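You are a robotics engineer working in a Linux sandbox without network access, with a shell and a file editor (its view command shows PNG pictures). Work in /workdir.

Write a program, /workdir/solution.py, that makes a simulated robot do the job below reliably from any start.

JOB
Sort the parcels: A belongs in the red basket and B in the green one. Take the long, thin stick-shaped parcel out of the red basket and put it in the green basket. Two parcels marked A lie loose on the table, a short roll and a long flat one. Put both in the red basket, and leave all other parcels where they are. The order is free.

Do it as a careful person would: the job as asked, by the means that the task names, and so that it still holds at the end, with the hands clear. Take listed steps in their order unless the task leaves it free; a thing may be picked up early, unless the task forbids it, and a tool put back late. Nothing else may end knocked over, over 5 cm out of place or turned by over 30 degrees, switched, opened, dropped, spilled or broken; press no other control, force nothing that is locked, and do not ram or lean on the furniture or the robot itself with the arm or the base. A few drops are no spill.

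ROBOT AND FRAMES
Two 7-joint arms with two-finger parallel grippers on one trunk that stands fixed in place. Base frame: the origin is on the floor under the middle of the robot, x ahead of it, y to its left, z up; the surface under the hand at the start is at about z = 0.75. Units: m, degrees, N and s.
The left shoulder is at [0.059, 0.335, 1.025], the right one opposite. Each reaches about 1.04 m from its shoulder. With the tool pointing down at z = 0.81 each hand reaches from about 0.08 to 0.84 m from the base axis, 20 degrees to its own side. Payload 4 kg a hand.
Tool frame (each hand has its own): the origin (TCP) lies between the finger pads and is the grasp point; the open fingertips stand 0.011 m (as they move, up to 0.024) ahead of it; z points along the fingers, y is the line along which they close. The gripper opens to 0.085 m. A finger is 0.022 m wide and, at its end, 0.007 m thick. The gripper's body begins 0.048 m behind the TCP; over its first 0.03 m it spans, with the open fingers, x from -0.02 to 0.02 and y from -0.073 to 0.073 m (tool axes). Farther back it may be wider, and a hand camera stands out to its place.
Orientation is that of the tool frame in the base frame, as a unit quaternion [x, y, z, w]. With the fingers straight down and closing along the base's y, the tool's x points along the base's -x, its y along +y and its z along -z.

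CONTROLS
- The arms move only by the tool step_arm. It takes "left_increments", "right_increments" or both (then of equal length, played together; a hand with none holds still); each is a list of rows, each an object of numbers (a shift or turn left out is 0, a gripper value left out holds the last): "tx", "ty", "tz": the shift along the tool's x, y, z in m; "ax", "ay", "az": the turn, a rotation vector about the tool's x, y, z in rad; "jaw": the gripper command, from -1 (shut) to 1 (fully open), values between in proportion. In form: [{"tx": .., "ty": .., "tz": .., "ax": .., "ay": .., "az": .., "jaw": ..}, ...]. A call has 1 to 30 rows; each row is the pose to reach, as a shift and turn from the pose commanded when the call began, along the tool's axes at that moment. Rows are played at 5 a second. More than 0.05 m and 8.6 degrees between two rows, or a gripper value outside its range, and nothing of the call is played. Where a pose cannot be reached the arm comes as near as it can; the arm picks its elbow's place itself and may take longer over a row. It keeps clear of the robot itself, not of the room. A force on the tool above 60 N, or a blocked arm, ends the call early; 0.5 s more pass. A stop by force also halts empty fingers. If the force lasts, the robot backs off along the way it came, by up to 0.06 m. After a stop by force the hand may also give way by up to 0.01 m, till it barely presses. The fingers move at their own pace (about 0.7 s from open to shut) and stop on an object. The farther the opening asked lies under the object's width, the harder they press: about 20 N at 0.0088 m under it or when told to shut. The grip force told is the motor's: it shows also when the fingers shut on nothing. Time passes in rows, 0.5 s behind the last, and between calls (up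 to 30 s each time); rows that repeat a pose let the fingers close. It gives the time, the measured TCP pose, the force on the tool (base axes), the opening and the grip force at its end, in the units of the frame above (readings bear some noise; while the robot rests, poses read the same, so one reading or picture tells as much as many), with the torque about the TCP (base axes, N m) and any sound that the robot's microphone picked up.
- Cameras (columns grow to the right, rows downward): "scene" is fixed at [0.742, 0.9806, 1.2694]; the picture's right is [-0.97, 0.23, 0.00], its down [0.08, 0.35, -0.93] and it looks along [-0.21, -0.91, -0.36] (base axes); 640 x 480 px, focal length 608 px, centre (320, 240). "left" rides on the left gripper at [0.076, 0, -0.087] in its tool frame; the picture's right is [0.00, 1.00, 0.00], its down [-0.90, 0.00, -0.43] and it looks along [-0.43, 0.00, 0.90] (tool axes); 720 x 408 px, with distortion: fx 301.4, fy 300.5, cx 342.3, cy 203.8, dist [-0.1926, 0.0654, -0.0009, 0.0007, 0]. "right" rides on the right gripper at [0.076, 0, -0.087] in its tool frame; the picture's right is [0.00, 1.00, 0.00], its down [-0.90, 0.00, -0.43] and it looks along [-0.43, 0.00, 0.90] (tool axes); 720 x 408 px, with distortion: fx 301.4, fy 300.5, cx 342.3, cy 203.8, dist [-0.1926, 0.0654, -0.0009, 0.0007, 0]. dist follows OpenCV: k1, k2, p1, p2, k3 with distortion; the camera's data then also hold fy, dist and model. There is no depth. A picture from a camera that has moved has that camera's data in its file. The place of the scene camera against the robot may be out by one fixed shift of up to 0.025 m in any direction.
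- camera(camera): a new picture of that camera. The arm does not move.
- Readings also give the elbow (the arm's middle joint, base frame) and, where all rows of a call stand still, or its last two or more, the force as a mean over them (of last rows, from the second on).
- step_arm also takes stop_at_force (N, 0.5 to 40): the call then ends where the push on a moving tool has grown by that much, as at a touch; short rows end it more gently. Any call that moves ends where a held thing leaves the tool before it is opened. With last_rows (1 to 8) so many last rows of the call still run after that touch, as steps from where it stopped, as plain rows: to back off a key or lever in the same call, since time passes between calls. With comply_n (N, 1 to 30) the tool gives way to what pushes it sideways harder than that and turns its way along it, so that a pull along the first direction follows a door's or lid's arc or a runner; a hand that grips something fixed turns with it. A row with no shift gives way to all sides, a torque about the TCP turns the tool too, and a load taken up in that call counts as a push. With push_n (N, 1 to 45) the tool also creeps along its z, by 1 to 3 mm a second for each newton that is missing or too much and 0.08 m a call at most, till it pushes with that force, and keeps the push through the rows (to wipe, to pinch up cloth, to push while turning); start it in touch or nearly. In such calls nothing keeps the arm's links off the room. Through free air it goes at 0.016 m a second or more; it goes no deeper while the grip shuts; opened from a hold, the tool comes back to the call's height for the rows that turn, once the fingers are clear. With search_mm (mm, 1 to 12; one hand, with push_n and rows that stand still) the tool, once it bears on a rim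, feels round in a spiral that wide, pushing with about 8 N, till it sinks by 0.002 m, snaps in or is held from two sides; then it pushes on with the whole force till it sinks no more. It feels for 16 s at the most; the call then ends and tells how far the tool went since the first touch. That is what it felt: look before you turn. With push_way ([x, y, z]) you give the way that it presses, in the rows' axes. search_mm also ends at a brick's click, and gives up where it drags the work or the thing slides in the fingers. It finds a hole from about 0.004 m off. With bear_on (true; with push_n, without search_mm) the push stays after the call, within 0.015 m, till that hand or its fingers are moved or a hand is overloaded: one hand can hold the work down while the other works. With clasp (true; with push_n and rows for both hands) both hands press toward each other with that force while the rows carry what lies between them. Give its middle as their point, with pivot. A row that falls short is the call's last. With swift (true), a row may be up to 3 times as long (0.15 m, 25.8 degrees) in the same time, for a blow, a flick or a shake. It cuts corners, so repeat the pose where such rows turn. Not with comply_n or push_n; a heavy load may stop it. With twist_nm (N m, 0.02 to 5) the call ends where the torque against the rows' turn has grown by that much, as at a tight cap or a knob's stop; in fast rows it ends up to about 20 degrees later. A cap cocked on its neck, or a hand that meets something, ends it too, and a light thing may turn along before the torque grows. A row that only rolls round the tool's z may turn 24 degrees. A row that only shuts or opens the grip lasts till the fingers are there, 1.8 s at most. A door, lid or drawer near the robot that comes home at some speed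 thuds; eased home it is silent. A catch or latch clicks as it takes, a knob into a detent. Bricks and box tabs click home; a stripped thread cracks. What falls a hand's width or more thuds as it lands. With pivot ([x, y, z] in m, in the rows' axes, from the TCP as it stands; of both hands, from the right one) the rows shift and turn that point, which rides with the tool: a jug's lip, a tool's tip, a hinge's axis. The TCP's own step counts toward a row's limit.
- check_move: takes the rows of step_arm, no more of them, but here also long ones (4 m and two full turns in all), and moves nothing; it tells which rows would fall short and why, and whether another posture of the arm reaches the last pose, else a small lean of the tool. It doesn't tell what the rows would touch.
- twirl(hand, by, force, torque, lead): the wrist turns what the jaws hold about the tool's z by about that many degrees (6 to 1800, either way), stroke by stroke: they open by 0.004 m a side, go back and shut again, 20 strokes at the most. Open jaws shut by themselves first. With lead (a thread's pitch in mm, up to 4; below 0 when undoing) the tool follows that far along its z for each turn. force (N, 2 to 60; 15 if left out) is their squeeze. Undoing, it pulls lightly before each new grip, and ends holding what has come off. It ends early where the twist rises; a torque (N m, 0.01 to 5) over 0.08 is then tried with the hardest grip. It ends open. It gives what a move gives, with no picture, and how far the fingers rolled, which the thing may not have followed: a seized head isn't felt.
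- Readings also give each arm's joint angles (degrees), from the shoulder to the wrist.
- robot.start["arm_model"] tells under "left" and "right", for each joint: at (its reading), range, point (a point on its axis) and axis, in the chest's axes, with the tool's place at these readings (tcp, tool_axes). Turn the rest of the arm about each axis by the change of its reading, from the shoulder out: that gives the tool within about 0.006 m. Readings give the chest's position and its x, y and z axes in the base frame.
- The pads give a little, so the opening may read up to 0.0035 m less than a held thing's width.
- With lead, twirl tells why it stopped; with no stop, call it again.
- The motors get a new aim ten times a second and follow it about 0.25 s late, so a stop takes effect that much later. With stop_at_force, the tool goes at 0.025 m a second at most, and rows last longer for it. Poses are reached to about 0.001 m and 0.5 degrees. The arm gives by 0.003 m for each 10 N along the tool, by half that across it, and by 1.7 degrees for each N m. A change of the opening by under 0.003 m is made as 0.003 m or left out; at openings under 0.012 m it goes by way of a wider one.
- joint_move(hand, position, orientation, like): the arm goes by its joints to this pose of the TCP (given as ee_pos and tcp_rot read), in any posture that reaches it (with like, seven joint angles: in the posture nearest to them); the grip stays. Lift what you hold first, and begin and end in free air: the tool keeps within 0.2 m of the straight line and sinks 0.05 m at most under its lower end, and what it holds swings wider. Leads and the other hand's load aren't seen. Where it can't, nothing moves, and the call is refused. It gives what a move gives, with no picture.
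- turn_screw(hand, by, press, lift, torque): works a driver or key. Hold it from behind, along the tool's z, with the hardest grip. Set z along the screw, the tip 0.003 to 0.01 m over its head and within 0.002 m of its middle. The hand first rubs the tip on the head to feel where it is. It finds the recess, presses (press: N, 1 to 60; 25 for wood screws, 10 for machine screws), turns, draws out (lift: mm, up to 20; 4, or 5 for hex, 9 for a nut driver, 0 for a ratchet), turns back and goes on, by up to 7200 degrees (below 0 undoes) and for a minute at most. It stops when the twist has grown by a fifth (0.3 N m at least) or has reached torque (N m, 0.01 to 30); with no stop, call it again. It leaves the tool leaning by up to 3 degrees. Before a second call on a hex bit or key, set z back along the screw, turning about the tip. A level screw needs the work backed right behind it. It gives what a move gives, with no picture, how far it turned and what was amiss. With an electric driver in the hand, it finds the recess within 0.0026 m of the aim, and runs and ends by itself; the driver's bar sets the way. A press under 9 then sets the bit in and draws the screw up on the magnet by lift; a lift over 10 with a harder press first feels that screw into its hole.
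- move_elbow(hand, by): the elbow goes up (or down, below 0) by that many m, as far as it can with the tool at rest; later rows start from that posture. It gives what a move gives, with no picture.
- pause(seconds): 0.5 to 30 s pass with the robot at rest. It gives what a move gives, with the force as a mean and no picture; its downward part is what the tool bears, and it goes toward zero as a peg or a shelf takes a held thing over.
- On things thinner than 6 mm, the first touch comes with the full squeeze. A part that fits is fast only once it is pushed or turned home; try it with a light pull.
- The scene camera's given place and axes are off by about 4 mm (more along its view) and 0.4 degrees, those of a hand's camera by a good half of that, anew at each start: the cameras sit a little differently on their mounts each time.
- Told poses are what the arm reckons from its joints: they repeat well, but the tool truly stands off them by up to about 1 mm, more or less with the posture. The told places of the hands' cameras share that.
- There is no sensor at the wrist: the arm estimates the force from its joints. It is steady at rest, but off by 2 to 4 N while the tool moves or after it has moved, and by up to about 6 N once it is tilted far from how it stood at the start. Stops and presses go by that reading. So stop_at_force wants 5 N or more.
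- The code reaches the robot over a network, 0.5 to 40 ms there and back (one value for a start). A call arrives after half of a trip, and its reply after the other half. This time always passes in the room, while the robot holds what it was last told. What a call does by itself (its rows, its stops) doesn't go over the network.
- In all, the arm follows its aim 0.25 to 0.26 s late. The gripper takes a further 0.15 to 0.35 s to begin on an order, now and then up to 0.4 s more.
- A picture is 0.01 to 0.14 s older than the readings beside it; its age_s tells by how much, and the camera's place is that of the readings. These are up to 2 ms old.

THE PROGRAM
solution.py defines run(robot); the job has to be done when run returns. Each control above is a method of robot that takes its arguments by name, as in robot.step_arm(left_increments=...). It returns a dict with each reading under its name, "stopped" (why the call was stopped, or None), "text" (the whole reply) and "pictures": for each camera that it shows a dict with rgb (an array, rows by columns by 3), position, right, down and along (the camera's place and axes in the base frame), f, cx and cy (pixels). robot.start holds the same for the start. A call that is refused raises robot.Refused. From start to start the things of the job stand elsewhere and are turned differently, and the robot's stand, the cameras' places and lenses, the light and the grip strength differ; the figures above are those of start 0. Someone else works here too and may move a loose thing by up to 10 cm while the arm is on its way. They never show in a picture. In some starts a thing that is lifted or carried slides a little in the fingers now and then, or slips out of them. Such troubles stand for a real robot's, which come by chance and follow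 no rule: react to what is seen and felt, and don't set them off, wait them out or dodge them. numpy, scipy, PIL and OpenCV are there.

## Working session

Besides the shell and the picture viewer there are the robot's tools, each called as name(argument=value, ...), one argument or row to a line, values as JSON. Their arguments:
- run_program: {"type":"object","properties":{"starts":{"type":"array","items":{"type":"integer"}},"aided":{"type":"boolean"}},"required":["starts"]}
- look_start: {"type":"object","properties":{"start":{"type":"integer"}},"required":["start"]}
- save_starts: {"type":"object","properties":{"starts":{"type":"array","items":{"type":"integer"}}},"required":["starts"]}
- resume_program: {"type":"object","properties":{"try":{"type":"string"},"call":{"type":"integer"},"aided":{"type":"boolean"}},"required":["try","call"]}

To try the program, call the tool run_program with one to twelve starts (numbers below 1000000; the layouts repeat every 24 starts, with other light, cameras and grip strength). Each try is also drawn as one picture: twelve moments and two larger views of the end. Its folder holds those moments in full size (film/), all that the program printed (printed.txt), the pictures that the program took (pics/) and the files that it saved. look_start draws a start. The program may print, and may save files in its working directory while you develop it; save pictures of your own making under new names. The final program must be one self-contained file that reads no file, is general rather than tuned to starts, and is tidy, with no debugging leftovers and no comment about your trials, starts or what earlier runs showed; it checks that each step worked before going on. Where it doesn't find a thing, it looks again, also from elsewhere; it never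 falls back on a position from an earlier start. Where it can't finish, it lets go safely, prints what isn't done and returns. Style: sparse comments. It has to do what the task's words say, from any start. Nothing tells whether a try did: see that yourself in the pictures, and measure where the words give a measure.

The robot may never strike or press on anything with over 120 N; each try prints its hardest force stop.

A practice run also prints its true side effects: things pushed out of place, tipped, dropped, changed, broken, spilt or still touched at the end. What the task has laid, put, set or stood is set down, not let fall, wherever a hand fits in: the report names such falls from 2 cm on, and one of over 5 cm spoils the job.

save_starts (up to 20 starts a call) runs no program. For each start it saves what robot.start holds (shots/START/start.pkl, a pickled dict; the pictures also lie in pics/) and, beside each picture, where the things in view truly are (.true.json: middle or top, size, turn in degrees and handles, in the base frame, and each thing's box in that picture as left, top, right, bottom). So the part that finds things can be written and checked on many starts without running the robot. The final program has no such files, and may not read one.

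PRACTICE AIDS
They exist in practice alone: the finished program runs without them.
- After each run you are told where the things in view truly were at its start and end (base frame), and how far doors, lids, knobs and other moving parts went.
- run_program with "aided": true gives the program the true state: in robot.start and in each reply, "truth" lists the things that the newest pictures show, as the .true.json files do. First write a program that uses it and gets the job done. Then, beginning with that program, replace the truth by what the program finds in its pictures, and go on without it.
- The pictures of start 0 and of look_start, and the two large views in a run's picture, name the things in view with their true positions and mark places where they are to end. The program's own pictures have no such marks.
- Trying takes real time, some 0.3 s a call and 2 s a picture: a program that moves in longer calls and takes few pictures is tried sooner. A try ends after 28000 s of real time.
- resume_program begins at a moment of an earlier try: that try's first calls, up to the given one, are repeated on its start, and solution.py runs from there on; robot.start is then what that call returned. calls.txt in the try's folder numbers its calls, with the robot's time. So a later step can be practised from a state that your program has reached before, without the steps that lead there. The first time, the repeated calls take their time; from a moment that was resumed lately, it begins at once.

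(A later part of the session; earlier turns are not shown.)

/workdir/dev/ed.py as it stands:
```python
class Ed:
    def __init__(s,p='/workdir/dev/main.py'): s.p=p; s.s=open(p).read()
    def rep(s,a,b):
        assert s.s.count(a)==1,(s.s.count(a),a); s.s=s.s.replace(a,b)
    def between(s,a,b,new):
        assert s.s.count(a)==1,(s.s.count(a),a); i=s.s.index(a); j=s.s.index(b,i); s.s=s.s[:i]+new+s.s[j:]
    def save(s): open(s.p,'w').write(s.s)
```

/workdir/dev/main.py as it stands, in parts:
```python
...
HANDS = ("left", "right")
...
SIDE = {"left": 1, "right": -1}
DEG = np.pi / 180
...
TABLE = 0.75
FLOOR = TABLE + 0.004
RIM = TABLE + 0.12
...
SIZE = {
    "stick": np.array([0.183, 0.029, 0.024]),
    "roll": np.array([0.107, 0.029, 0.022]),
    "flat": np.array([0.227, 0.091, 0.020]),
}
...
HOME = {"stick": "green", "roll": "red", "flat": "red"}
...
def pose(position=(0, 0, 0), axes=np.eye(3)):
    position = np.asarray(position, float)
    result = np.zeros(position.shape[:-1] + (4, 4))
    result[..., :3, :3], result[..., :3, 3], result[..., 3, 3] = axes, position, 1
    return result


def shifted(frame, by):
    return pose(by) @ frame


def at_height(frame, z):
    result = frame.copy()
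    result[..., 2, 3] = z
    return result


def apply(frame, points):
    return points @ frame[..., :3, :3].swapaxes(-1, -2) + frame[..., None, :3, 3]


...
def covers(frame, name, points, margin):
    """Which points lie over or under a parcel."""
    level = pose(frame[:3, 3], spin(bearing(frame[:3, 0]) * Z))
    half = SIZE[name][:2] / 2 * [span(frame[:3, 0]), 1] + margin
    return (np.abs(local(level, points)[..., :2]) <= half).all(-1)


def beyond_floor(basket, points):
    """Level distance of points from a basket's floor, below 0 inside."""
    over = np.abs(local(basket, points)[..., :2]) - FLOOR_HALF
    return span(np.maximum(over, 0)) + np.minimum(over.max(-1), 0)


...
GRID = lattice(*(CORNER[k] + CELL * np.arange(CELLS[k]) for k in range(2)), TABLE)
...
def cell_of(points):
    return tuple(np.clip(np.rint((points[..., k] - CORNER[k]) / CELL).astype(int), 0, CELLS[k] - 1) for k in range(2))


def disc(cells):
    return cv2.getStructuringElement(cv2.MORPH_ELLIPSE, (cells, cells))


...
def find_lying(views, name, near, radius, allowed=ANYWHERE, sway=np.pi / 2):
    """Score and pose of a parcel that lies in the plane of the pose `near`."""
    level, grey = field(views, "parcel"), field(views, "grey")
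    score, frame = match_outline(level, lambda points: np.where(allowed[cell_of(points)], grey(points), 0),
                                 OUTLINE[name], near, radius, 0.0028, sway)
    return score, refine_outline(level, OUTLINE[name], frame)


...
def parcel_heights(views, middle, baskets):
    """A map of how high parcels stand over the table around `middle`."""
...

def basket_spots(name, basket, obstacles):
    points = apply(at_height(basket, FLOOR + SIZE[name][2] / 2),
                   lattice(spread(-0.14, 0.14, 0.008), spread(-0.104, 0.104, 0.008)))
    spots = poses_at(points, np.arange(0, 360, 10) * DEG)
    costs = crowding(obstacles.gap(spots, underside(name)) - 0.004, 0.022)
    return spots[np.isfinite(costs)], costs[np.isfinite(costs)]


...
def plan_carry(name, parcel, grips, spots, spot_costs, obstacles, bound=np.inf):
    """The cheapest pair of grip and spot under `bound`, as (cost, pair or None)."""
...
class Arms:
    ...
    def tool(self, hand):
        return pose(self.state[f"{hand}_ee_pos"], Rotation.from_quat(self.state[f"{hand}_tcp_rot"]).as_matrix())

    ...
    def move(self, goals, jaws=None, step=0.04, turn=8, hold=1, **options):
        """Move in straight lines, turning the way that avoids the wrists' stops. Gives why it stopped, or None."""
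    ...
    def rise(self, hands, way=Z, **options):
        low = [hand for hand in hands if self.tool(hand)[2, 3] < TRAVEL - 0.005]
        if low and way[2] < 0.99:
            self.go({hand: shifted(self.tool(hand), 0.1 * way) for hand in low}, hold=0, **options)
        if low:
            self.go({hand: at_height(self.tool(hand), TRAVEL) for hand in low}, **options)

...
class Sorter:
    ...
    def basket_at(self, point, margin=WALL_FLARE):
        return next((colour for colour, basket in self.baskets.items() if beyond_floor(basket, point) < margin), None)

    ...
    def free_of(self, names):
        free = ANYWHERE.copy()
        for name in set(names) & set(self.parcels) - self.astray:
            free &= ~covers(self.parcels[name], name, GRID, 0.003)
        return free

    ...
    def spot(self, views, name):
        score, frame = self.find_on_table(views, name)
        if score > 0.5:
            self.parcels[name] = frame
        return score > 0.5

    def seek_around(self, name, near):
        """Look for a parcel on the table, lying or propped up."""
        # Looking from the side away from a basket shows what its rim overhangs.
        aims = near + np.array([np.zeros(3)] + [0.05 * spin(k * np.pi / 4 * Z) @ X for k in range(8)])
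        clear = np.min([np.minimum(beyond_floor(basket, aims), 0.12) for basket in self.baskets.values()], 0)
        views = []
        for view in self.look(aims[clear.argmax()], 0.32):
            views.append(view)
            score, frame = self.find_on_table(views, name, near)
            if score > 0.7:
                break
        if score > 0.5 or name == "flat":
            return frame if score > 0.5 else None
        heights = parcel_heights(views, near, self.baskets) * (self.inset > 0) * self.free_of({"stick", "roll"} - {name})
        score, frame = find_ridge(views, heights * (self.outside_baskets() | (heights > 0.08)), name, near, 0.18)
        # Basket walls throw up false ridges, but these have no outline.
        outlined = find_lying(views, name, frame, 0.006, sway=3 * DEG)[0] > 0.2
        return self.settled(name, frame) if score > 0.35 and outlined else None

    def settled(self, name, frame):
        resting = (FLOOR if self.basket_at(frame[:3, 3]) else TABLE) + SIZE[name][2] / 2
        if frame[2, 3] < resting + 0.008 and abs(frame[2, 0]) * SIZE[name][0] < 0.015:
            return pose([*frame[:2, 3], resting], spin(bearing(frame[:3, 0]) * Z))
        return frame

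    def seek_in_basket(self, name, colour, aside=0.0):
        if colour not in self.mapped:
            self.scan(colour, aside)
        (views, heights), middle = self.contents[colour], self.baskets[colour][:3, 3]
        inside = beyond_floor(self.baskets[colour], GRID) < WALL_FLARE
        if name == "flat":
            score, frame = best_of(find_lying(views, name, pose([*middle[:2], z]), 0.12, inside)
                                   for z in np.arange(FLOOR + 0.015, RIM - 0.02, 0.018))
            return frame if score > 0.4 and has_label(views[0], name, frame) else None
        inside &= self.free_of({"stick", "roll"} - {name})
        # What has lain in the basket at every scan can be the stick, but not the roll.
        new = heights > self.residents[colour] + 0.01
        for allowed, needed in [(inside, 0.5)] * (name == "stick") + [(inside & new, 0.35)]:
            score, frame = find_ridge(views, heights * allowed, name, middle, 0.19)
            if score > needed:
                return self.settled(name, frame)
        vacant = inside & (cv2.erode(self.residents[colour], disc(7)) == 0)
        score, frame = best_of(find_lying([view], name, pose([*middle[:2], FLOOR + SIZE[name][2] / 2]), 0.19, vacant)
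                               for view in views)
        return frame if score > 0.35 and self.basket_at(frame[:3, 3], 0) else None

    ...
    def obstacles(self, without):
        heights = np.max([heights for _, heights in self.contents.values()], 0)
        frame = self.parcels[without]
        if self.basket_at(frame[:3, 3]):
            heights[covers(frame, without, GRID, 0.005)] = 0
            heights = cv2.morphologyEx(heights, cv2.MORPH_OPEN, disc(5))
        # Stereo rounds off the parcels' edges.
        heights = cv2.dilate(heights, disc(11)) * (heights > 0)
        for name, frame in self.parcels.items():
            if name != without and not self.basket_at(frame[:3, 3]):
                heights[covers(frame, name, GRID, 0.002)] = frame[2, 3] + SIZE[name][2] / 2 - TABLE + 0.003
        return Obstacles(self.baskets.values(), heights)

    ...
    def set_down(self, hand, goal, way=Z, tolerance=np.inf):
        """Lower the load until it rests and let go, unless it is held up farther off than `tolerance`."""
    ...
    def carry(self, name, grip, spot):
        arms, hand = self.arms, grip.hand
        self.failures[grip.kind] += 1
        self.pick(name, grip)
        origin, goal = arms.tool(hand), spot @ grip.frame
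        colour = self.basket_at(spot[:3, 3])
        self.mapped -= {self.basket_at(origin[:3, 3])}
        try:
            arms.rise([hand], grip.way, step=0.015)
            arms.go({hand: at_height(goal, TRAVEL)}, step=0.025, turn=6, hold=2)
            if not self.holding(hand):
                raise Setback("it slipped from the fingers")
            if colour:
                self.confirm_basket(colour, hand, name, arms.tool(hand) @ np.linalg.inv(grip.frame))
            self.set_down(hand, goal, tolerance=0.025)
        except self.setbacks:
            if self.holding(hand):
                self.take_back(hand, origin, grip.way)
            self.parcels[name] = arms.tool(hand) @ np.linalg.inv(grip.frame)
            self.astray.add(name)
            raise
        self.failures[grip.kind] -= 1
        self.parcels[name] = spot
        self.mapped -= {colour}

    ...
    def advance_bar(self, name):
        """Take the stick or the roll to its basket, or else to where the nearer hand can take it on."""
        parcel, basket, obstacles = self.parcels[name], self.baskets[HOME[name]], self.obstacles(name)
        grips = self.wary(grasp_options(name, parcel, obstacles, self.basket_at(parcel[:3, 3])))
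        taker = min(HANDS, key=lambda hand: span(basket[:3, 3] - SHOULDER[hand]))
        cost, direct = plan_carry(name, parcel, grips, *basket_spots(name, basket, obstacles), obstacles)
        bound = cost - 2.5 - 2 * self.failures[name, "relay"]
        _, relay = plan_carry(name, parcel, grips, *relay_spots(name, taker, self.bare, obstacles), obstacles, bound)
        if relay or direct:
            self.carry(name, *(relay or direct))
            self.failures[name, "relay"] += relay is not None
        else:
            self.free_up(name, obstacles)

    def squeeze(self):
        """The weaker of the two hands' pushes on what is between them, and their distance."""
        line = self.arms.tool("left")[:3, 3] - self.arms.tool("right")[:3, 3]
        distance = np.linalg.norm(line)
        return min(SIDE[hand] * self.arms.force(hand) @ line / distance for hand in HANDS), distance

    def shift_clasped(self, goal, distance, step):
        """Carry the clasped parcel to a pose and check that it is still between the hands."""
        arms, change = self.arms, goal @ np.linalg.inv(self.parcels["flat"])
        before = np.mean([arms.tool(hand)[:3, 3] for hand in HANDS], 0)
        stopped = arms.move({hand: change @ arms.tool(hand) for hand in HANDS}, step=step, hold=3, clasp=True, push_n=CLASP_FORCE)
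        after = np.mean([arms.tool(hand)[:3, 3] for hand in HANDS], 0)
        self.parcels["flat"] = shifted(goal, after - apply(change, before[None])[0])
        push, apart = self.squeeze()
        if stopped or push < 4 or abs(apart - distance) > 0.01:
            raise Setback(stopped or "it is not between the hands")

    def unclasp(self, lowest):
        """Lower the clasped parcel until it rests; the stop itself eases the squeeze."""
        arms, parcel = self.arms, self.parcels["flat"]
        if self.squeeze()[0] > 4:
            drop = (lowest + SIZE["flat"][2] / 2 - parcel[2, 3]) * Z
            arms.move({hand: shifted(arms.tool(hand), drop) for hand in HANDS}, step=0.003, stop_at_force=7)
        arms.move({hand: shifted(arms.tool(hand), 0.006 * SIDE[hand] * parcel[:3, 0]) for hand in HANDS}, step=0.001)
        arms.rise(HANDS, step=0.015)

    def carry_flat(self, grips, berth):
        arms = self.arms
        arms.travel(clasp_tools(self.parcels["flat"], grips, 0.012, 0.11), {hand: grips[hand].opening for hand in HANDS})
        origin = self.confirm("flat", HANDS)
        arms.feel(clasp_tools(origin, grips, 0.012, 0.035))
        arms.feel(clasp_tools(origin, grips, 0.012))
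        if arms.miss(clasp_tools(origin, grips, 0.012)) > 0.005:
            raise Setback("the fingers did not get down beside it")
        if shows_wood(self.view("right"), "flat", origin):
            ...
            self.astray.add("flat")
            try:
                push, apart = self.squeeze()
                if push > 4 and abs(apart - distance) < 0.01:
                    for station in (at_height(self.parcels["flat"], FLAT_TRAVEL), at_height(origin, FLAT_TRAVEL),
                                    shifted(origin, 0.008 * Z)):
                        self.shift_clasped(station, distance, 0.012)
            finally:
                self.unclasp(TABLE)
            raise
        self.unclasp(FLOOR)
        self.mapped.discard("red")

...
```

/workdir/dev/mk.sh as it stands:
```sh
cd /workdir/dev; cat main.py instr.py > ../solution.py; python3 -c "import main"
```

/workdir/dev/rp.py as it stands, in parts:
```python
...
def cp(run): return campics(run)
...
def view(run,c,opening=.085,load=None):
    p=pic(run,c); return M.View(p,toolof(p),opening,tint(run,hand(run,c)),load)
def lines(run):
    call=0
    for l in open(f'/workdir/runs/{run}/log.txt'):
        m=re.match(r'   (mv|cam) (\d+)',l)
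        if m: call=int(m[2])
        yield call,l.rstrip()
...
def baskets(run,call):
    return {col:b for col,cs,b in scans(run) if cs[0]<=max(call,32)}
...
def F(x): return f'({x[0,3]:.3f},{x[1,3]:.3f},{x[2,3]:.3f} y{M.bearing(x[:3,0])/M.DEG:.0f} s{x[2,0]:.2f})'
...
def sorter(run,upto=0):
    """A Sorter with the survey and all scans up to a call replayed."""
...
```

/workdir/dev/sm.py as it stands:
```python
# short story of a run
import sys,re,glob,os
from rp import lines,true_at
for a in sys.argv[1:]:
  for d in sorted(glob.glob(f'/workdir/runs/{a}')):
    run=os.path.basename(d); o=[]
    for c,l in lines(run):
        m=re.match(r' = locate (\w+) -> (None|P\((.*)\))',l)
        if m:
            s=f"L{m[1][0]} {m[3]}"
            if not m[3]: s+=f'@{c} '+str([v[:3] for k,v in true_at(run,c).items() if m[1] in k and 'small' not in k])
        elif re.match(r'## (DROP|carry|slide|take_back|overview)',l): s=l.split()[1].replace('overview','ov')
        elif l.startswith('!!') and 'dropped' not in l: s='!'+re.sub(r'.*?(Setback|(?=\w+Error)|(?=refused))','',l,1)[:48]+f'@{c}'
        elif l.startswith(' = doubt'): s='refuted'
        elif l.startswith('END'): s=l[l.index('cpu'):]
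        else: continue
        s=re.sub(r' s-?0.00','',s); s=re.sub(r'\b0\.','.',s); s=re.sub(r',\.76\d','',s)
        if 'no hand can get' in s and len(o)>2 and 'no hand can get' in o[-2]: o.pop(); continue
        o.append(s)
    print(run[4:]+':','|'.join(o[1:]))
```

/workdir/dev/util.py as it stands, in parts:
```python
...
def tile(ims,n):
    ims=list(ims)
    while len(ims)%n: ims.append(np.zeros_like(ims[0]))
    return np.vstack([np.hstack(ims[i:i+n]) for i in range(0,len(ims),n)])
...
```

```bash
cd /workdir/dev; python3 - <<'E'
from ed import *
e=Ed()
e.between('    def unclasp(self','    def carry_flat(','''    def unclasp(self, lowest, distance):
        """Lower the clasped parcel until it rests, and part the hands until they are clear of it."""
        arms, parcel, apart = self.arms, self.parcels["flat"], self.squeeze()[1]
        if abs(apart - distance) < 0.01:
            drop = (lowest + SIZE["flat"][2] / 2 - parcel[2, 3]) * Z
            arms.move({hand: shifted(arms.tool(hand), drop) for hand in HANDS}, step=0.003, stop_at_force=7)
        for _ in range(4):
            if self.squeeze()[1] < apart + 0.009:
                arms.move({hand: shifted(arms.tool(hand), 0.006 * SIDE[hand] * parcel[:3, 0]) for hand in HANDS}, step=0.001)
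        arms.rise(HANDS, step=0.015)

''')
e.rep('''                push, apart = self.squeeze()
                if push > 4 and abs(apart - distance) < 0.01:
''','''                if abs(self.squeeze()[1] - distance) < 0.01:
''')
e.rep('self.unclasp(TABLE)','self.unclasp(TABLE, distance)')
e.rep('self.unclasp(FLOOR)','self.unclasp(FLOOR, distance)')
e.rep('''        inside &= self.free_of({"stick", "roll"} - {name})''','''        inside &= self.free_of(set(HOME) - {name})''')
e.save()
E
awk '/mv 86 /{f=1} /mv 300 /{f=0} f' ../runs/016_start17/log.txt | grep 'seek_\|find_ridge\|TT\|cam' | cut -c1-110 | awk '/cam/{c=c" "$2; next} {print c, $0; c=""}' | head -40
```

```text
 88 92 94 96 98 100 102 104 106 108 110  = find_ridge  -> [0.162,P(0.638,-0.099,0.785 y35 s0.48)] 0.3s
  = seek_around stick [0.598, -0.156, 0.762] -> None 6.2s
 112 113 115 116 119 121 123 125 127  = find_ridge  -> [0.233,P(0.752,0.118,0.761 y-7 s-0.24)] 0.3s
  = find_ridge  -> [0.000,P(0.471,0.536,0.738 y-90 s0.00)] 0.4s
  = seek_in_basket stick red 0.000 -> None 4.3s
 130 132 134 136 138  = find_ridge  -> [0.065,P(0.711,-0.122,0.769 y50 s0.48)] 0.4s
  = find_ridge  -> [0.066,P(0.711,-0.122,0.769 y50 s0.48)] 0.4s
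  = seek_in_basket stick green 0.000 -> None 4.3s
 140 142 144 146 148  = find_ridge  -> [0.068,P(0.681,-0.138,0.786 y15 s0.84)] 0.4s
  = seek_around stick [0.689, -0.067, 0.851] -> None 6.3s
 150 152 154 156 158  = find_ridge  -> [0.021,P(0.753,-0.163,0.791 y-36 s-0.89)] 0.4s
  = seek_around stick [0.726, -0.34, 0.851] -> None 5.7s
 161 163 165 167 169  = find_ridge  -> [0.023,P(0.604,0.123,0.757 y-34 s0.45)] 0.4s
  = seek_around stick [0.457, 0.018, 0.761] -> None 6.3s
 172 174 176 178 180  = find_ridge  -> [0.093,P(0.739,-0.113,0.827 y9 s-0.87)] 0.4s
  = seek_around stick [0.757, 0.031, 0.858] -> None 5.9s
 182 184 186 188 190  = find_ridge  -> [0.289,P(1.034,-0.246,0.890 y64 s0.00)] 0.4s
  = seek_around stick [0.964, -0.084, 0.851] -> None 6.0s
 193 195 197 199 201  = find_ridge  -> [0.109,P(0.655,0.109,0.776 y-83 s-0.68)] 0.3s
  = seek_around stick [0.588, 0.248, 0.858] -> None 5.4s
 203 205 207 209 211  = find_ridge  -> [0.017,P(0.340,0.286,0.754 y85 s0.40)] 0.4s
  = seek_around stick [0.51, 0.255, 0.76] -> None 5.3s
 214 216 218 220 222  = find_ridge  -> [0.232,P(1.046,-0.210,0.875 y-75 s-0.24)] 0.4s
  = seek_around stick [1.001, -0.357, 0.851] -> None 6.2s
 225 227 229 231 233  = find_ridge  -> [0.234,P(1.097,0.279,0.796 y86 s-0.07)] 0.4s
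  = seek_around stick [0.938, 0.239, 0.858] -> None 6.1s
 235 237 239 241 243  = find_ridge  -> [0.059,P(0.792,0.405,0.822 y9 s0.86)] 0.4s
  = seek_around stick [0.768, 0.457, 0.858] -> None 6.4s
 245 246 248 249 252 254 256 258 260  = find_ridge  -> [0.102,P(0.736,0.122,0.771 y-10 s-0.29)] 0.4s
  = find_ridge  -> [0.010,P(0.697,0.064,0.738 y80 s0.00)] 0.4s
  = seek_in_basket stick red 0.050 -> None 4.4s
 263 265 267 269 271  = find_ridge  -> [0.093,P(0.770,-0.110,0.827 y7 s-0.77)] 0.3s
  = find_ridge  -> [0.054,P(0.775,-0.110,0.776 y12 s-0.88)] 0.3s
  = seek_in_basket stick green 0.050 -> None 4.4s
 273 274 276 277 280 282 284 286 288  = find_ridge  -> [0.141,P(0.736,0.119,0.763 y-5 s-0.25)] 0.3s
  = find_ridge  -> [0.001,P(0.815,0.427,0.738 y-67 s0.00)] 0.3s
  = seek_in_basket stick red -0.050 -> None 3.7s
 291 293 295 297 299  = find_ridge  -> [0.048,P(0.771,-0.125,0.815 y-2 s-0.78)] 0.4s
  = find_ridge  -> [0.041,P(0.768,-0.133,0.779 y-2 s-0.88)] 0.4s
  = seek_in_basket stick green -0.050 -> None 4.5s
```

```bash
cd /workdir/dev; python3 - <<'E'
from rp import *
run='016_start17'; S=sorter(run)
ims=[cv2.resize(cv2.imread(cp(run)[c]),(720,408)) for c in (102,130)]
for cs,near in (((102,104,106,108,110),[.598,-.156,.76]),((140,142,144,146,148),[.689,-.067,.85])):
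    vs=[view(run,c) for c in cs]; h=M.parcel_heights(vs,np.array(near),S.baskets)
    i,j=M.cell_of(np.array([.66,-.12,0])); w=h[i-102:i+102,j-180:j+180][::-1,::-1]
    ims.append(cv2.resize(cv2.applyColorMap(np.clip(w/.16*255,0,255).astype(np.uint8),cv2.COLORMAP_JET),(720,408)))
    for z in (.87,.88,.885,.89,.9):
        s,f=M.find_lying(vs,'stick',M.pose([*near[:2],z]),.2); print(z,round(s,2),F(f))
cv2.imwrite('/tmp/v.png',tile(ims,2))
E
```

```text
0.87 0.4 (0.677,-0.114,0.870 y-4 s0.00)
0.88 0.4 (0.677,-0.114,0.880 y-3 s0.00)
0.885 0.39 (0.677,-0.114,0.885 y-3 s0.00)
0.89 0.37 (0.677,-0.114,0.890 y-3 s0.00)
0.9 0.32 (0.676,-0.113,0.900 y-2 s0.00)
0.87 0.36 (0.670,-0.120,0.870 y-4 s0.00)
0.88 0.46 (0.678,-0.117,0.880 y-3 s0.00)
0.885 0.53 (0.677,-0.115,0.885 y-3 s0.00)
0.89 0.57 (0.676,-0.113,0.890 y-3 s0.00)
0.9 0.53 (0.675,-0.110,0.900 y-3 s0.00)
```

View /tmp/v.png

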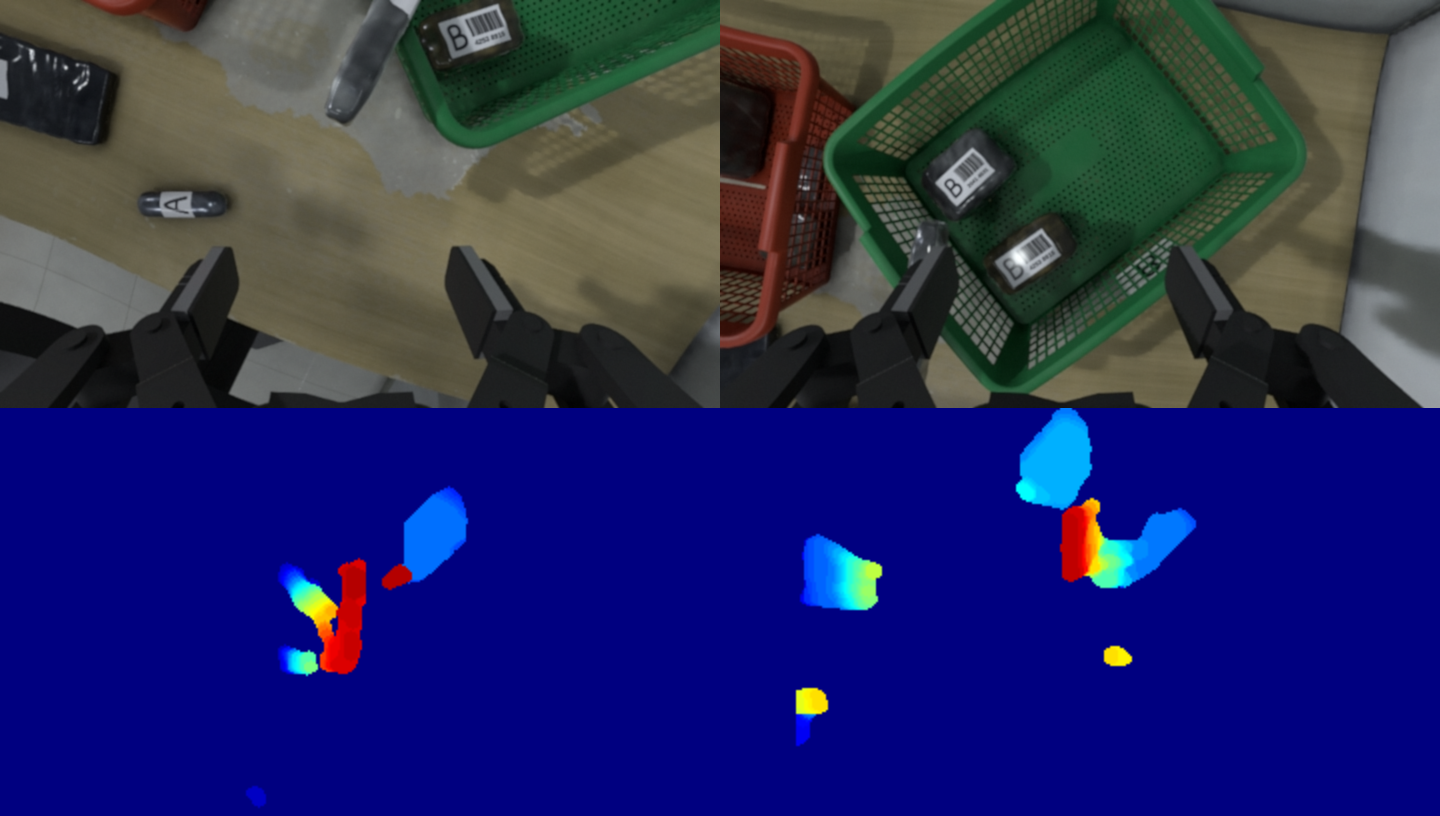

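```bash
cd /workdir/dev; cat > t15.py <<'E'
from rp import *
import os
for d in sorted(glob.glob('/workdir/runs/01[456]_start*')):
    run=os.path.basename(d); cs=[]; out=[]
    for c,l in lines(run):
        if l.startswith('   cam'): cs.append(c)
        m=re.match(r' = seek_around (\w+) (\[[^]]*\]) -> (\S+)',l)
        if m and len(cs)>=5 and cs[-1]-cs[-5]==8:
            vs=[view(run,k) for k in cs[-5:]]; near=eval(m[2]); B=baskets(run,c)
            for n in ('stick','roll'):
                s,f=M.find_lying(vs,n,M.pose([*near[:2],.885]),.18); b=min(M.beyond_floor(x,f[:3,3]) for x in B.values())
                if s>.15: out.append(f'{c}{n[0]} {s:.2f} b{b:.3f} {F(f)[1:-7]}')
            out.append('.')
        if m: cs=[]
    if out: print(run,*out,flush=True)
E
python3 t15.py
```

```text
015_start8 94s 0.23 b0.079 0.558,0.203,0.885 y-89 94r 0.59 b0.081 0.556,0.214,0.885 y84 . 176r 0.23 b0.082 0.555,0.184,0.885 y-90 . 214s 0.24 b0.119 0.519,0.257,0.885 y-85 214r 0.44 b0.112 0.525,0.216,0.885 y83 . 238s 0.27 b0.079 0.559,0.266,0.885 y-47 238r 0.46 b0.099 0.539,0.305,0.885 y53 .
016_start0 120s 0.30 b-0.051 0.688,0.159,0.885 y73 120r 0.53 b-0.066 0.704,0.207,0.885 y-80 . 314s 0.29 b0.286 0.350,0.053,0.885 y-21 314r 0.38 b0.210 0.426,0.075,0.885 y87 .
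016_start10 306s 0.25 b0.333 0.286,-0.062,0.885 y-78 306r 0.34 b0.340 0.296,-0.095,0.885 y-90 . 362s 0.17 b-0.067 0.654,0.241,0.885 y-91 . 401s 0.22 b0.307 0.286,0.014,0.885 y-89 401r 0.28 b0.300 0.286,0.160,0.885 y92 . 836s 0.21 b0.277 0.307,0.070,0.885 y68 836r 0.28 b0.298 0.288,0.169,0.885 y-88 . 857s 0.24 b0.306 0.285,0.020,0.885 y-89 857r 0.29 b0.309 0.286,0.003,0.885 y-90 . 878s 0.21 b0.274 0.311,0.097,0.885 y67 878r 0.27 b0.294 0.292,0.196,0.885 y-88 . 899s 0.21 b0.280 0.304,0.091,0.885 y68 899r 0.29 b0.301 0.285,0.190,0.885 y-88 . 920s 0.25 b0.289 0.307,0.006,0.885 y-91 920r 0.23 b0.290 0.305,0.007,0.885 y-90 . 942s 0.21 b0.301 0.310,-0.039,0.885 y-103 942r 0.24 b0.304 0.299,-0.021,0.885 y91 . 1042s 0.26 b0.299 0.285,0.084,0.885 y-63 1042r 0.37 b0.296 0.291,0.049,0.885 y-39 . 1064s 0.32 b0.354 0.272,-0.081,0.885 y-90 1064r 0.32 b0.290 0.296,0.056,0.885 y-36 .
016_start12 112r 0.28 b-0.031 0.718,0.068,0.885 y69 . 137r 0.28 b-0.032 0.719,0.071,0.885 y69 . 174s 0.19 b0.326 0.361,0.043,0.885 y-3 174r 0.27 b0.283 0.404,0.032,0.885 y17 . 210s 0.21 b0.196 0.493,0.196,0.885 y11 210r 0.29 b0.155 0.535,0.201,0.885 y32 . 234s 0.28 b0.233 0.458,0.269,0.885 y8 234r 0.46 b0.255 0.436,0.254,0.885 y-20 .
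016_start14 119s 0.19 b0.051 0.585,0.059,0.885 y-65 119r 0.46 b0.050 0.585,0.061,0.885 y-63 . 244s 0.25 b0.098 0.538,0.037,0.885 y-63 244r 0.36 b-0.043 0.680,0.155,0.885 y73 . 266s 0.29 b0.107 0.528,0.033,0.885 y-61 266r 0.39 b0.108 0.527,0.034,0.885 y-62 . 305s 0.29 b0.107 0.529,0.029,0.885 y-64 305r 0.33 b0.108 0.527,0.034,0.885 y-62 . 322s 0.31 b0.103 0.533,0.104,0.885 y80 322r 0.37 b0.091 0.546,0.166,0.885 y-82 . 375s 0.22 b0.135 0.502,0.102,0.885 y-46 375r 0.38 b0.156 0.482,0.140,0.885 y-19 .
016_start15 87r 0.18 b0.082 0.570,-0.099,0.885 y67 . 104s 0.28 b0.067 0.534,-0.149,0.885 y32 104r 0.64 b0.063 0.574,-0.119,0.885 y42 . 154s 0.23 b0.189 0.400,0.397,0.885 y21 154r 0.45 b0.151 0.438,0.410,0.885 y26 . 175s 0.23 b0.193 0.396,0.408,0.885 y5 175r 0.44 b0.150 0.439,0.409,0.885 y26 . 210s 0.30 b0.217 0.374,0.435,0.885 y118 210r 0.36 b0.202 0.421,0.521,0.885 y66 .
016_start17 53s 0.31 b0.066 0.567,0.080,0.885 y-45 53r 0.42 b0.121 0.585,-0.026,0.885 y-9 . 85s 0.47 b0.025 0.678,-0.116,0.885 y-4 85r 0.45 b0.057 0.635,-0.114,0.885 y-7 . 110s 0.39 b0.027 0.677,-0.114,0.885 y-3 110r 0.44 b0.057 0.637,-0.113,0.885 y-5 . 148s 0.53 b0.026 0.677,-0.115,0.885 y-3 148r 0.44 b0.061 0.634,-0.110,0.885 y4 . . 169s 0.27 b0.347 0.287,0.053,0.885 y90 169r 0.43 b0.139 0.496,0.157,0.885 y83 . 180s 0.52 b0.028 0.675,-0.115,0.885 y-3 180r 0.48 b0.046 0.653,-0.112,0.885 y2 . 190s 0.18 b0.083 1.002,-0.073,0.885 y-87 190r 0.19 b0.140 1.021,0.067,0.885 y90 . 201s 0.28 b0.130 0.508,0.251,0.885 y-89 201r 0.31 b0.123 0.515,0.229,0.885 y-62 . 211s 0.27 b0.122 0.516,0.255,0.885 y-94 211r 0.34 b0.277 0.358,0.181,0.885 y5 . 222s 0.17 b0.084 1.017,-0.391,0.885 y-90 222r 0.18 b0.057 1.017,-0.350,0.885 y-90 . 233r 0.19 b-0.082 0.805,0.324,0.885 y72 . 243s 0.16 b-0.071 0.782,0.335,0.885 y-88 243r 0.19 b-0.033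 0.685,0.377,0.885 y31 . 328s 0.26 b0.137 0.499,0.189,0.885 y-83 328r 0.34 b0.126 0.509,0.147,0.885 y88 . 351s 0.26 b0.032 0.606,0.256,0.885 y-91 351r 0.35 b0.129 0.508,0.204,0.885 y77 . 372s 0.28 b0.104 0.529,0.119,0.885 y-83 372r 0.27 b0.111 0.524,0.163,0.885 y-84 . 401s 0.29 b0.123 0.513,0.207,0.885 y-83 401r 0.38 b0.118 0.517,0.165,0.885 y-82 . 422s 0.22 b0.106 0.530,0.081,0.885 y87 422r 0.26 b0.059 0.639,-0.106,0.885 y-4 . 460s 0.25 b0.032 0.674,-0.109,0.885 y-4 460r 0.23 b0.057 0.641,-0.106,0.885 y-5 . 483s 0.29 b0.032 0.606,0.255,0.885 y-91 483r 0.36 b0.092 0.542,0.115,0.885 y-72 . 510s 0.25 b0.158 0.480,0.274,0.885 y-72 510r 0.47 b0.122 0.516,0.239,0.885 y69 . 646s 0.32 b-0.056 0.694,0.254,0.885 y82 646r 0.35 b-0.062 0.701,0.293,0.885 y-90 .
016_start2 256s 0.15 b0.216 0.372,0.098,0.885 y-90 256r 0.16 b0.218 0.369,0.103,0.885 y-94 . 277s 0.33 b0.233 0.287,-0.124,0.885 y-90 277r 0.30 b0.245 0.287,-0.090,0.885 y-90 . 297s 0.31 b0.234 0.288,-0.118,0.885 y90 297r 0.31 b0.245 0.288,-0.088,0.885 y-90 . 320s 0.19 b0.235 0.353,0.148,0.885 y-90 320r 0.21 b0.075 0.518,0.054,0.885 y87 . 360s 0.32 b0.320 0.272,0.356,0.885 y-95 360r 0.42 b0.318 0.275,0.396,0.885 y86 .
016_start5 62s 0.21 b-0.101 0.742,0.192,0.885 y57 62r 0.26 b0.008 0.633,0.194,0.885 y74 . 226r 0.21 b-0.035 0.675,0.117,0.885 y64 . 290s 0.25 b0.233 0.454,0.495,0.885 y60 290r 0.37 b0.211 0.500,0.515,0.885 y67 .
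016_start6 143s 0.16 b0.237 0.445,0.102,0.885 y90 143r 0.27 b0.265 0.419,0.149,0.885 y61 . 182s 0.21 b0.270 0.421,0.402,0.885 y-3 182r 0.43 b0.199 0.494,0.442,0.885 y-84 .
016_start9 62s 0.22 b0.141 0.493,-0.243,0.885 y4 62r 0.46 b0.170 0.556,-0.201,0.885 y77 . 87s 0.20 b0.142 0.512,-0.235,0.885 y52 87r 0.45 b0.181 0.548,-0.190,0.885 y71 .
```

```bash
cd /workdir/dev; python3 - <<'E'
from ed import *
e=Ed()
e.rep('"""Look for a parcel on the table, lying or propped up."""','"""Look for a parcel that lies on the table, is propped up or is perched on a rim."""')
e.between('''        outlined = find_lying(views, name, frame, 0.006, sway=3 * DEG)''','    def settled(','''        if score > 0.35 and find_lying(views, name, frame, 0.006, sway=3 * DEG)[0] > 0.2:
            return self.settled(name, frame)
        score, frame = find_lying(views, name, pose([*near[:2], RIM + 0.003 + SIZE[name][2] / 2]), 0.18)
        on_rim = self.basket_at(frame[:3, 3], 0.045) and not self.basket_at(frame[:3, 3], 0)
        return frame if score > 0.35 and on_rim else None

''')
e.rep('''        frame = self.parcels[without]
        if self.basket_at(frame[:3, 3]):
            heights[covers(frame, without, GRID, 0.005)] = 0
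            heights = cv2.morphologyEx(heights, cv2.MORPH_OPEN, disc(5))
''','''        heights[covers(self.parcels[without], without, GRID, 0.005)] = 0
        heights = cv2.morphologyEx(heights, cv2.MORPH_OPEN, disc(5))
''')
e.rep('''def basket_spots(name, basket, obstacles):
    points = apply(at_height(basket, FLOOR + SIZE[name][2] / 2),''','''def basket_spots(name, basket, pile, obstacles):
    """Places in a basket where nothing stands higher than `pile` over its floor."""
    points = apply(at_height(basket, FLOOR + pile + SIZE[name][2] / 2),''')
e.rep('''        cost, direct = plan_carry(name, parcel, grips, *basket_spots(name, basket, obstacles), obstacles)
        bound = cost - 2.5 - 2 * self.failures[name, "relay"]
''','''        relays = self.failures[name, "relay"]
        pile = 0.02 * np.clip(relays - 1, 0, 3)
        cost, direct = plan_carry(name, parcel, grips, *basket_spots(name, basket, pile, obstacles), obstacles)
        bound = cost - 2.5 - 2 * relays
''')
e.rep('''            self.set_down(hand, goal, tolerance=0.025)
''','''            pile = max(spot[2, 3] - SIZE[name][2] / 2 - FLOOR, 0)
            self.set_down(hand, shifted(goal, -pile * Z), tolerance=pile + 0.025)
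''')
e.save()
E
grep -n -A3 DROP ../runs/016_start17/log.txt | cut -c1-80 | head -12; sh mk.sh; python3 -m pyflakes main.py 2>&1 | head
```

```text
69:## DROP stick {left:T(0.586,0.028,0.935 y-31 l13)}
70-  TT thin stick parcel [0.597, -0.018, 0.765] -4.0 90 [0.75, 0.779] call 39
71-  ?? call 39 heard: thud
72-   mv 39 73.1 {left:T(0.586,0.028,0.935 y-31 l13)} {left:0.045} {hold:4} -> T
--
112:## DROP stick {right:T(0.671,-0.114,0.935 y-3 l28)}
113-  TT thin stick parcel [0.674, -0.115, 0.885] -3.0 90 [0.87, 0.9] call 63
114-   mv 63 113.0 {right:T(0.671,-0.114,0.935 y-3 l28)} {right:0.045} {hold:4} 
115-   mv 64 114.5 {right:T(0.671,-0.114,0.935 y-3 l28)} {right:0} {hold:4} -> T
--
724:## DROP roll {left:T(0.567,0.108,0.935 y-46 l0)}
725-   mv 337 501.6 {left:T(0.567,0.108,0.935 y-46 l0)} {left:0.045} {hold:4} ->
python3.13: No module named pyflakes
```

resume_program(
  try="016_start17",
  call=65,
  aided=true,
)

```text
start 17: the program ran to its end; ended at 434 s after 203 calls; force stops 0; side effects: none; picture: runs/022_start17/film.png
truly, at the start (base frame, m): thin stick parcel middle [0.744, 0.184, 0.766], turned -20.0 degrees; green basket top [0.842, -0.213, 0.754], turned -43.0 degrees; long flat parcel middle [0.508, 0.257, 0.76], turned -84.0 degrees; red basket top [0.763, 0.246, 0.754], turned -91.0 degrees; short roll parcel middle [0.457, 0.022, 0.761], turned -67.0 degrees; parcel 4253 8915 middle [0.734, -0.19, 0.771], turned -46.0 degrees
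truly, at the end (base frame, m): thin stick parcel middle [0.872, -0.27, 0.769], turned 0.0 degrees; green basket top [0.842, -0.213, 0.754], turned -43.0 degrees; long flat parcel middle [0.707, 0.245, 0.787], turned -88.0 degrees; red basket top [0.763, 0.245, 0.754], turned -91.0 degrees; short roll parcel middle [0.723, 0.2, 0.765], turned -30.0 degrees; small flat parcel middle [0.68, 0.313, 0.761], turned -109.0 degrees
truly, parts that move: right drawer of the table slides from 0 (shut) to 310 (open) mm: 0 at the start, 0 to 0 on the way, 0 at the end
All three parcels are in their baskets.
```

```bash
cd /workdir/dev; python3 -W ignore sm.py '022*'; cat ../runs/022*/printed.txt | tail -5; awk '/## carry_flat/{f=1} /## scan/{f=0} f' ../runs/022_start17/log.txt | grep -v '^   cam' | grep -v find_lying | sed 's/ j\[[^]]*\]//g; s/{left:T[^}]*}//' | cut -c1-260 | head -40
```

```text
start17: ov|Ls .675,-.115,.885 y-2|carry|Ls .874,-.270 y1|Lr .456,.020 y-67|carry|!('stopped in row 5 (left hand): the held thing l@134|Lr .452,.018 y-76|carry|Lr .722,.198 y-29|Lf .508,.255 y-84|carry_flat|Lf .706,.240,.787 y-89|cpu 64 MB 255
All three parcels are in their baskets.
## carry_flat {left:Grip(0.00 left T(0.124,0.000,0.014 y180 l0) w0.044 clasp),right:Grip(0.00 right T(-0.075,0.007,0.017 y-88 l24) w0.085 clasp)} P(0.707,0.245,0.800 y91 s0.00) call 174
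   mv 175 382.4  {left:0.044,right:0.085} {hold:2} -> T(0.494,0.391,0.936 y-84 l0) F[-1.3, -1.3, 0.4] w0.0435 g0.0 T(0.512,0.167,0.935 y9 l24) F[-0.4, 2.5, 0.2] w0.0851 g0.0 
   mv 176 383.9  None {step:0.020,hold:2} -> T(0.494,0.391,0.884 y-84 l0) F[-2.1, -0.7, 1.4] w0.0435 g0.0 T(0.511,0.168,0.887 y8 l24) F[0.2, 1.3, 1.0] w0.0851 g0.0 
 = confirm flat [left,right] -> P(0.507,0.257,0.760 y97 s0.00) 0.1s
   mv 179 387.8  {step:0.005,stop_at_force:7} -> T(0.490,0.393,0.809 y-83 l0) F[-1.6, 0.1, 0.6] w0.0435 g0.0 T(0.510,0.169,0.812 y10 l23) F[0.5, 1.4, 0.4] w0.0851 g0.0 
   mv 180 390.1  {step:0.005,stop_at_force:7} -> T(0.490,0.392,0.775 y-83 l0) F[-1.0, 0.0, 0.9] w0.0435 g0.0 T(0.511,0.169,0.777 y10 l23) F[0.2, 1.3, 0.4] w0.0851 g0.0 
 = shows_wood  -> False 0.0s
   mv 182 392.1  None {step:0.002} -> T(0.492,0.383,0.774 y-83 l0) F[-1.8, 0.4, -0.5] w0.0435 g0.0 T(0.509,0.179,0.777 y10 l23) F[1.0, 0.1, -0.6] w0.0851 g0.1 
   mv 183 394.0  {hold:6,clasp:True,push_n:15} -> T(0.491,0.378,0.774 y-82 l1) F[-3.8, 15.7, -1.0] w0.044 g0.6 T(0.513,0.182,0.776 y9 l23) F[1.7, -13.2, 2.9] w0.0856 g0.6 
  TT long flat parcel [0.507, 0.256, 0.77] -82.0 1 [0.758, 0.782] call 184
   mv 184 395.9  {step:0.004,hold:3,clasp:True,push_n:15} -> T(0.490,0.378,0.786 y-82 l1) F[-3.5, 15.1, -0.8] w0.044 g0.1 T(0.512,0.182,0.785 y9 l23) F[1.4, -13.4, -0.8] w0.0856 g0.5 
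  TT long flat parcel [0.508, 0.256, 0.906] -82.0 1 [0.894, 0.918] call 185
   mv 185 399.4  {step:0.012,hold:3,clasp:True,push_n:15} -> T(0.489,0.379,0.922 y-82 l1) F[-2.7, 14.7, -0.8] w0.044 g0.4 T(0.512,0.182,0.920 y9 l23) F[2.2, -14.5, 0.3] w0.0856 g0.1 
  TT long flat parcel [0.708, 0.246, 0.906] -88.0 1 [0.893, 0.918] call 186
   mv 186 403.7  {step:0.014,hold:3,clasp:True,push_n:15} -> T(0.702,0.370,0.922 y-88 l1) F[-2.3, 13.0, -0.5] w0.044 g0.6 T(0.706,0.172,0.920 y3 l23) F[0.9, -16.1, -0.3] w0.0856 g0.5 
 = confirm_basket red right flat P(0.708,0.247,0.905 y91 s0.00) -> None 0.1s
  TT long flat parcel [0.707, 0.244, 0.807] -88.0 1 [0.794, 0.82] call 188
   mv 188 407.5  {step:0.008,hold:3,clasp:True,push_n:15} -> T(0.701,0.368,0.824 y-88 l2) F[-1.9, 16.3, -0.2] w0.044 g0.0 T(0.704,0.171,0.821 y3 l23) F[1.1, -13.7, -1.3] w0.0856 g0.4 
## unclasp 0.754 0.200 call 188
  TT long flat parcel [0.707, 0.245, 0.794] -88.0 2 [0.781, 0.807] call 189
   mv 189 409.4  {step:0.003,stop_at_force:7} -> T(0.701,0.369,0.810 y-88 l2) F[-2.6, 1.0, -0.8] w0.0435 g0.1 T(0.705,0.171,0.812 y3 l23) F[0.6, 0.8, 0.2] w0.0851 g0.1 stopped in row 7 (right hand): the force on the tool changed by as much as was asked; the 
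  TT long flat parcel [0.707, 0.245, 0.787] -88.0 5 [0.766, 0.808] call 190
   mv 190 411.3  {step:0.001} -> T(0.702,0.374,0.810 y-88 l2) F[-1.3, -0.8, -0.8] w0.0435 g0.1 T(0.705,0.166,0.812 y3 l23) F[-1.7, 1.9, 0.5] w0.0851 g0.1 
   mv 191 413.8  None {step:0.015} -> T(0.702,0.374,0.935 y-88 l2) F[-2.6, -0.7, -0.8] w0.0435 g0.1 T(0.705,0.166,0.935 y3 l23) F[-0.2, 1.8, 0.1] w0.0851 g0.1 
```

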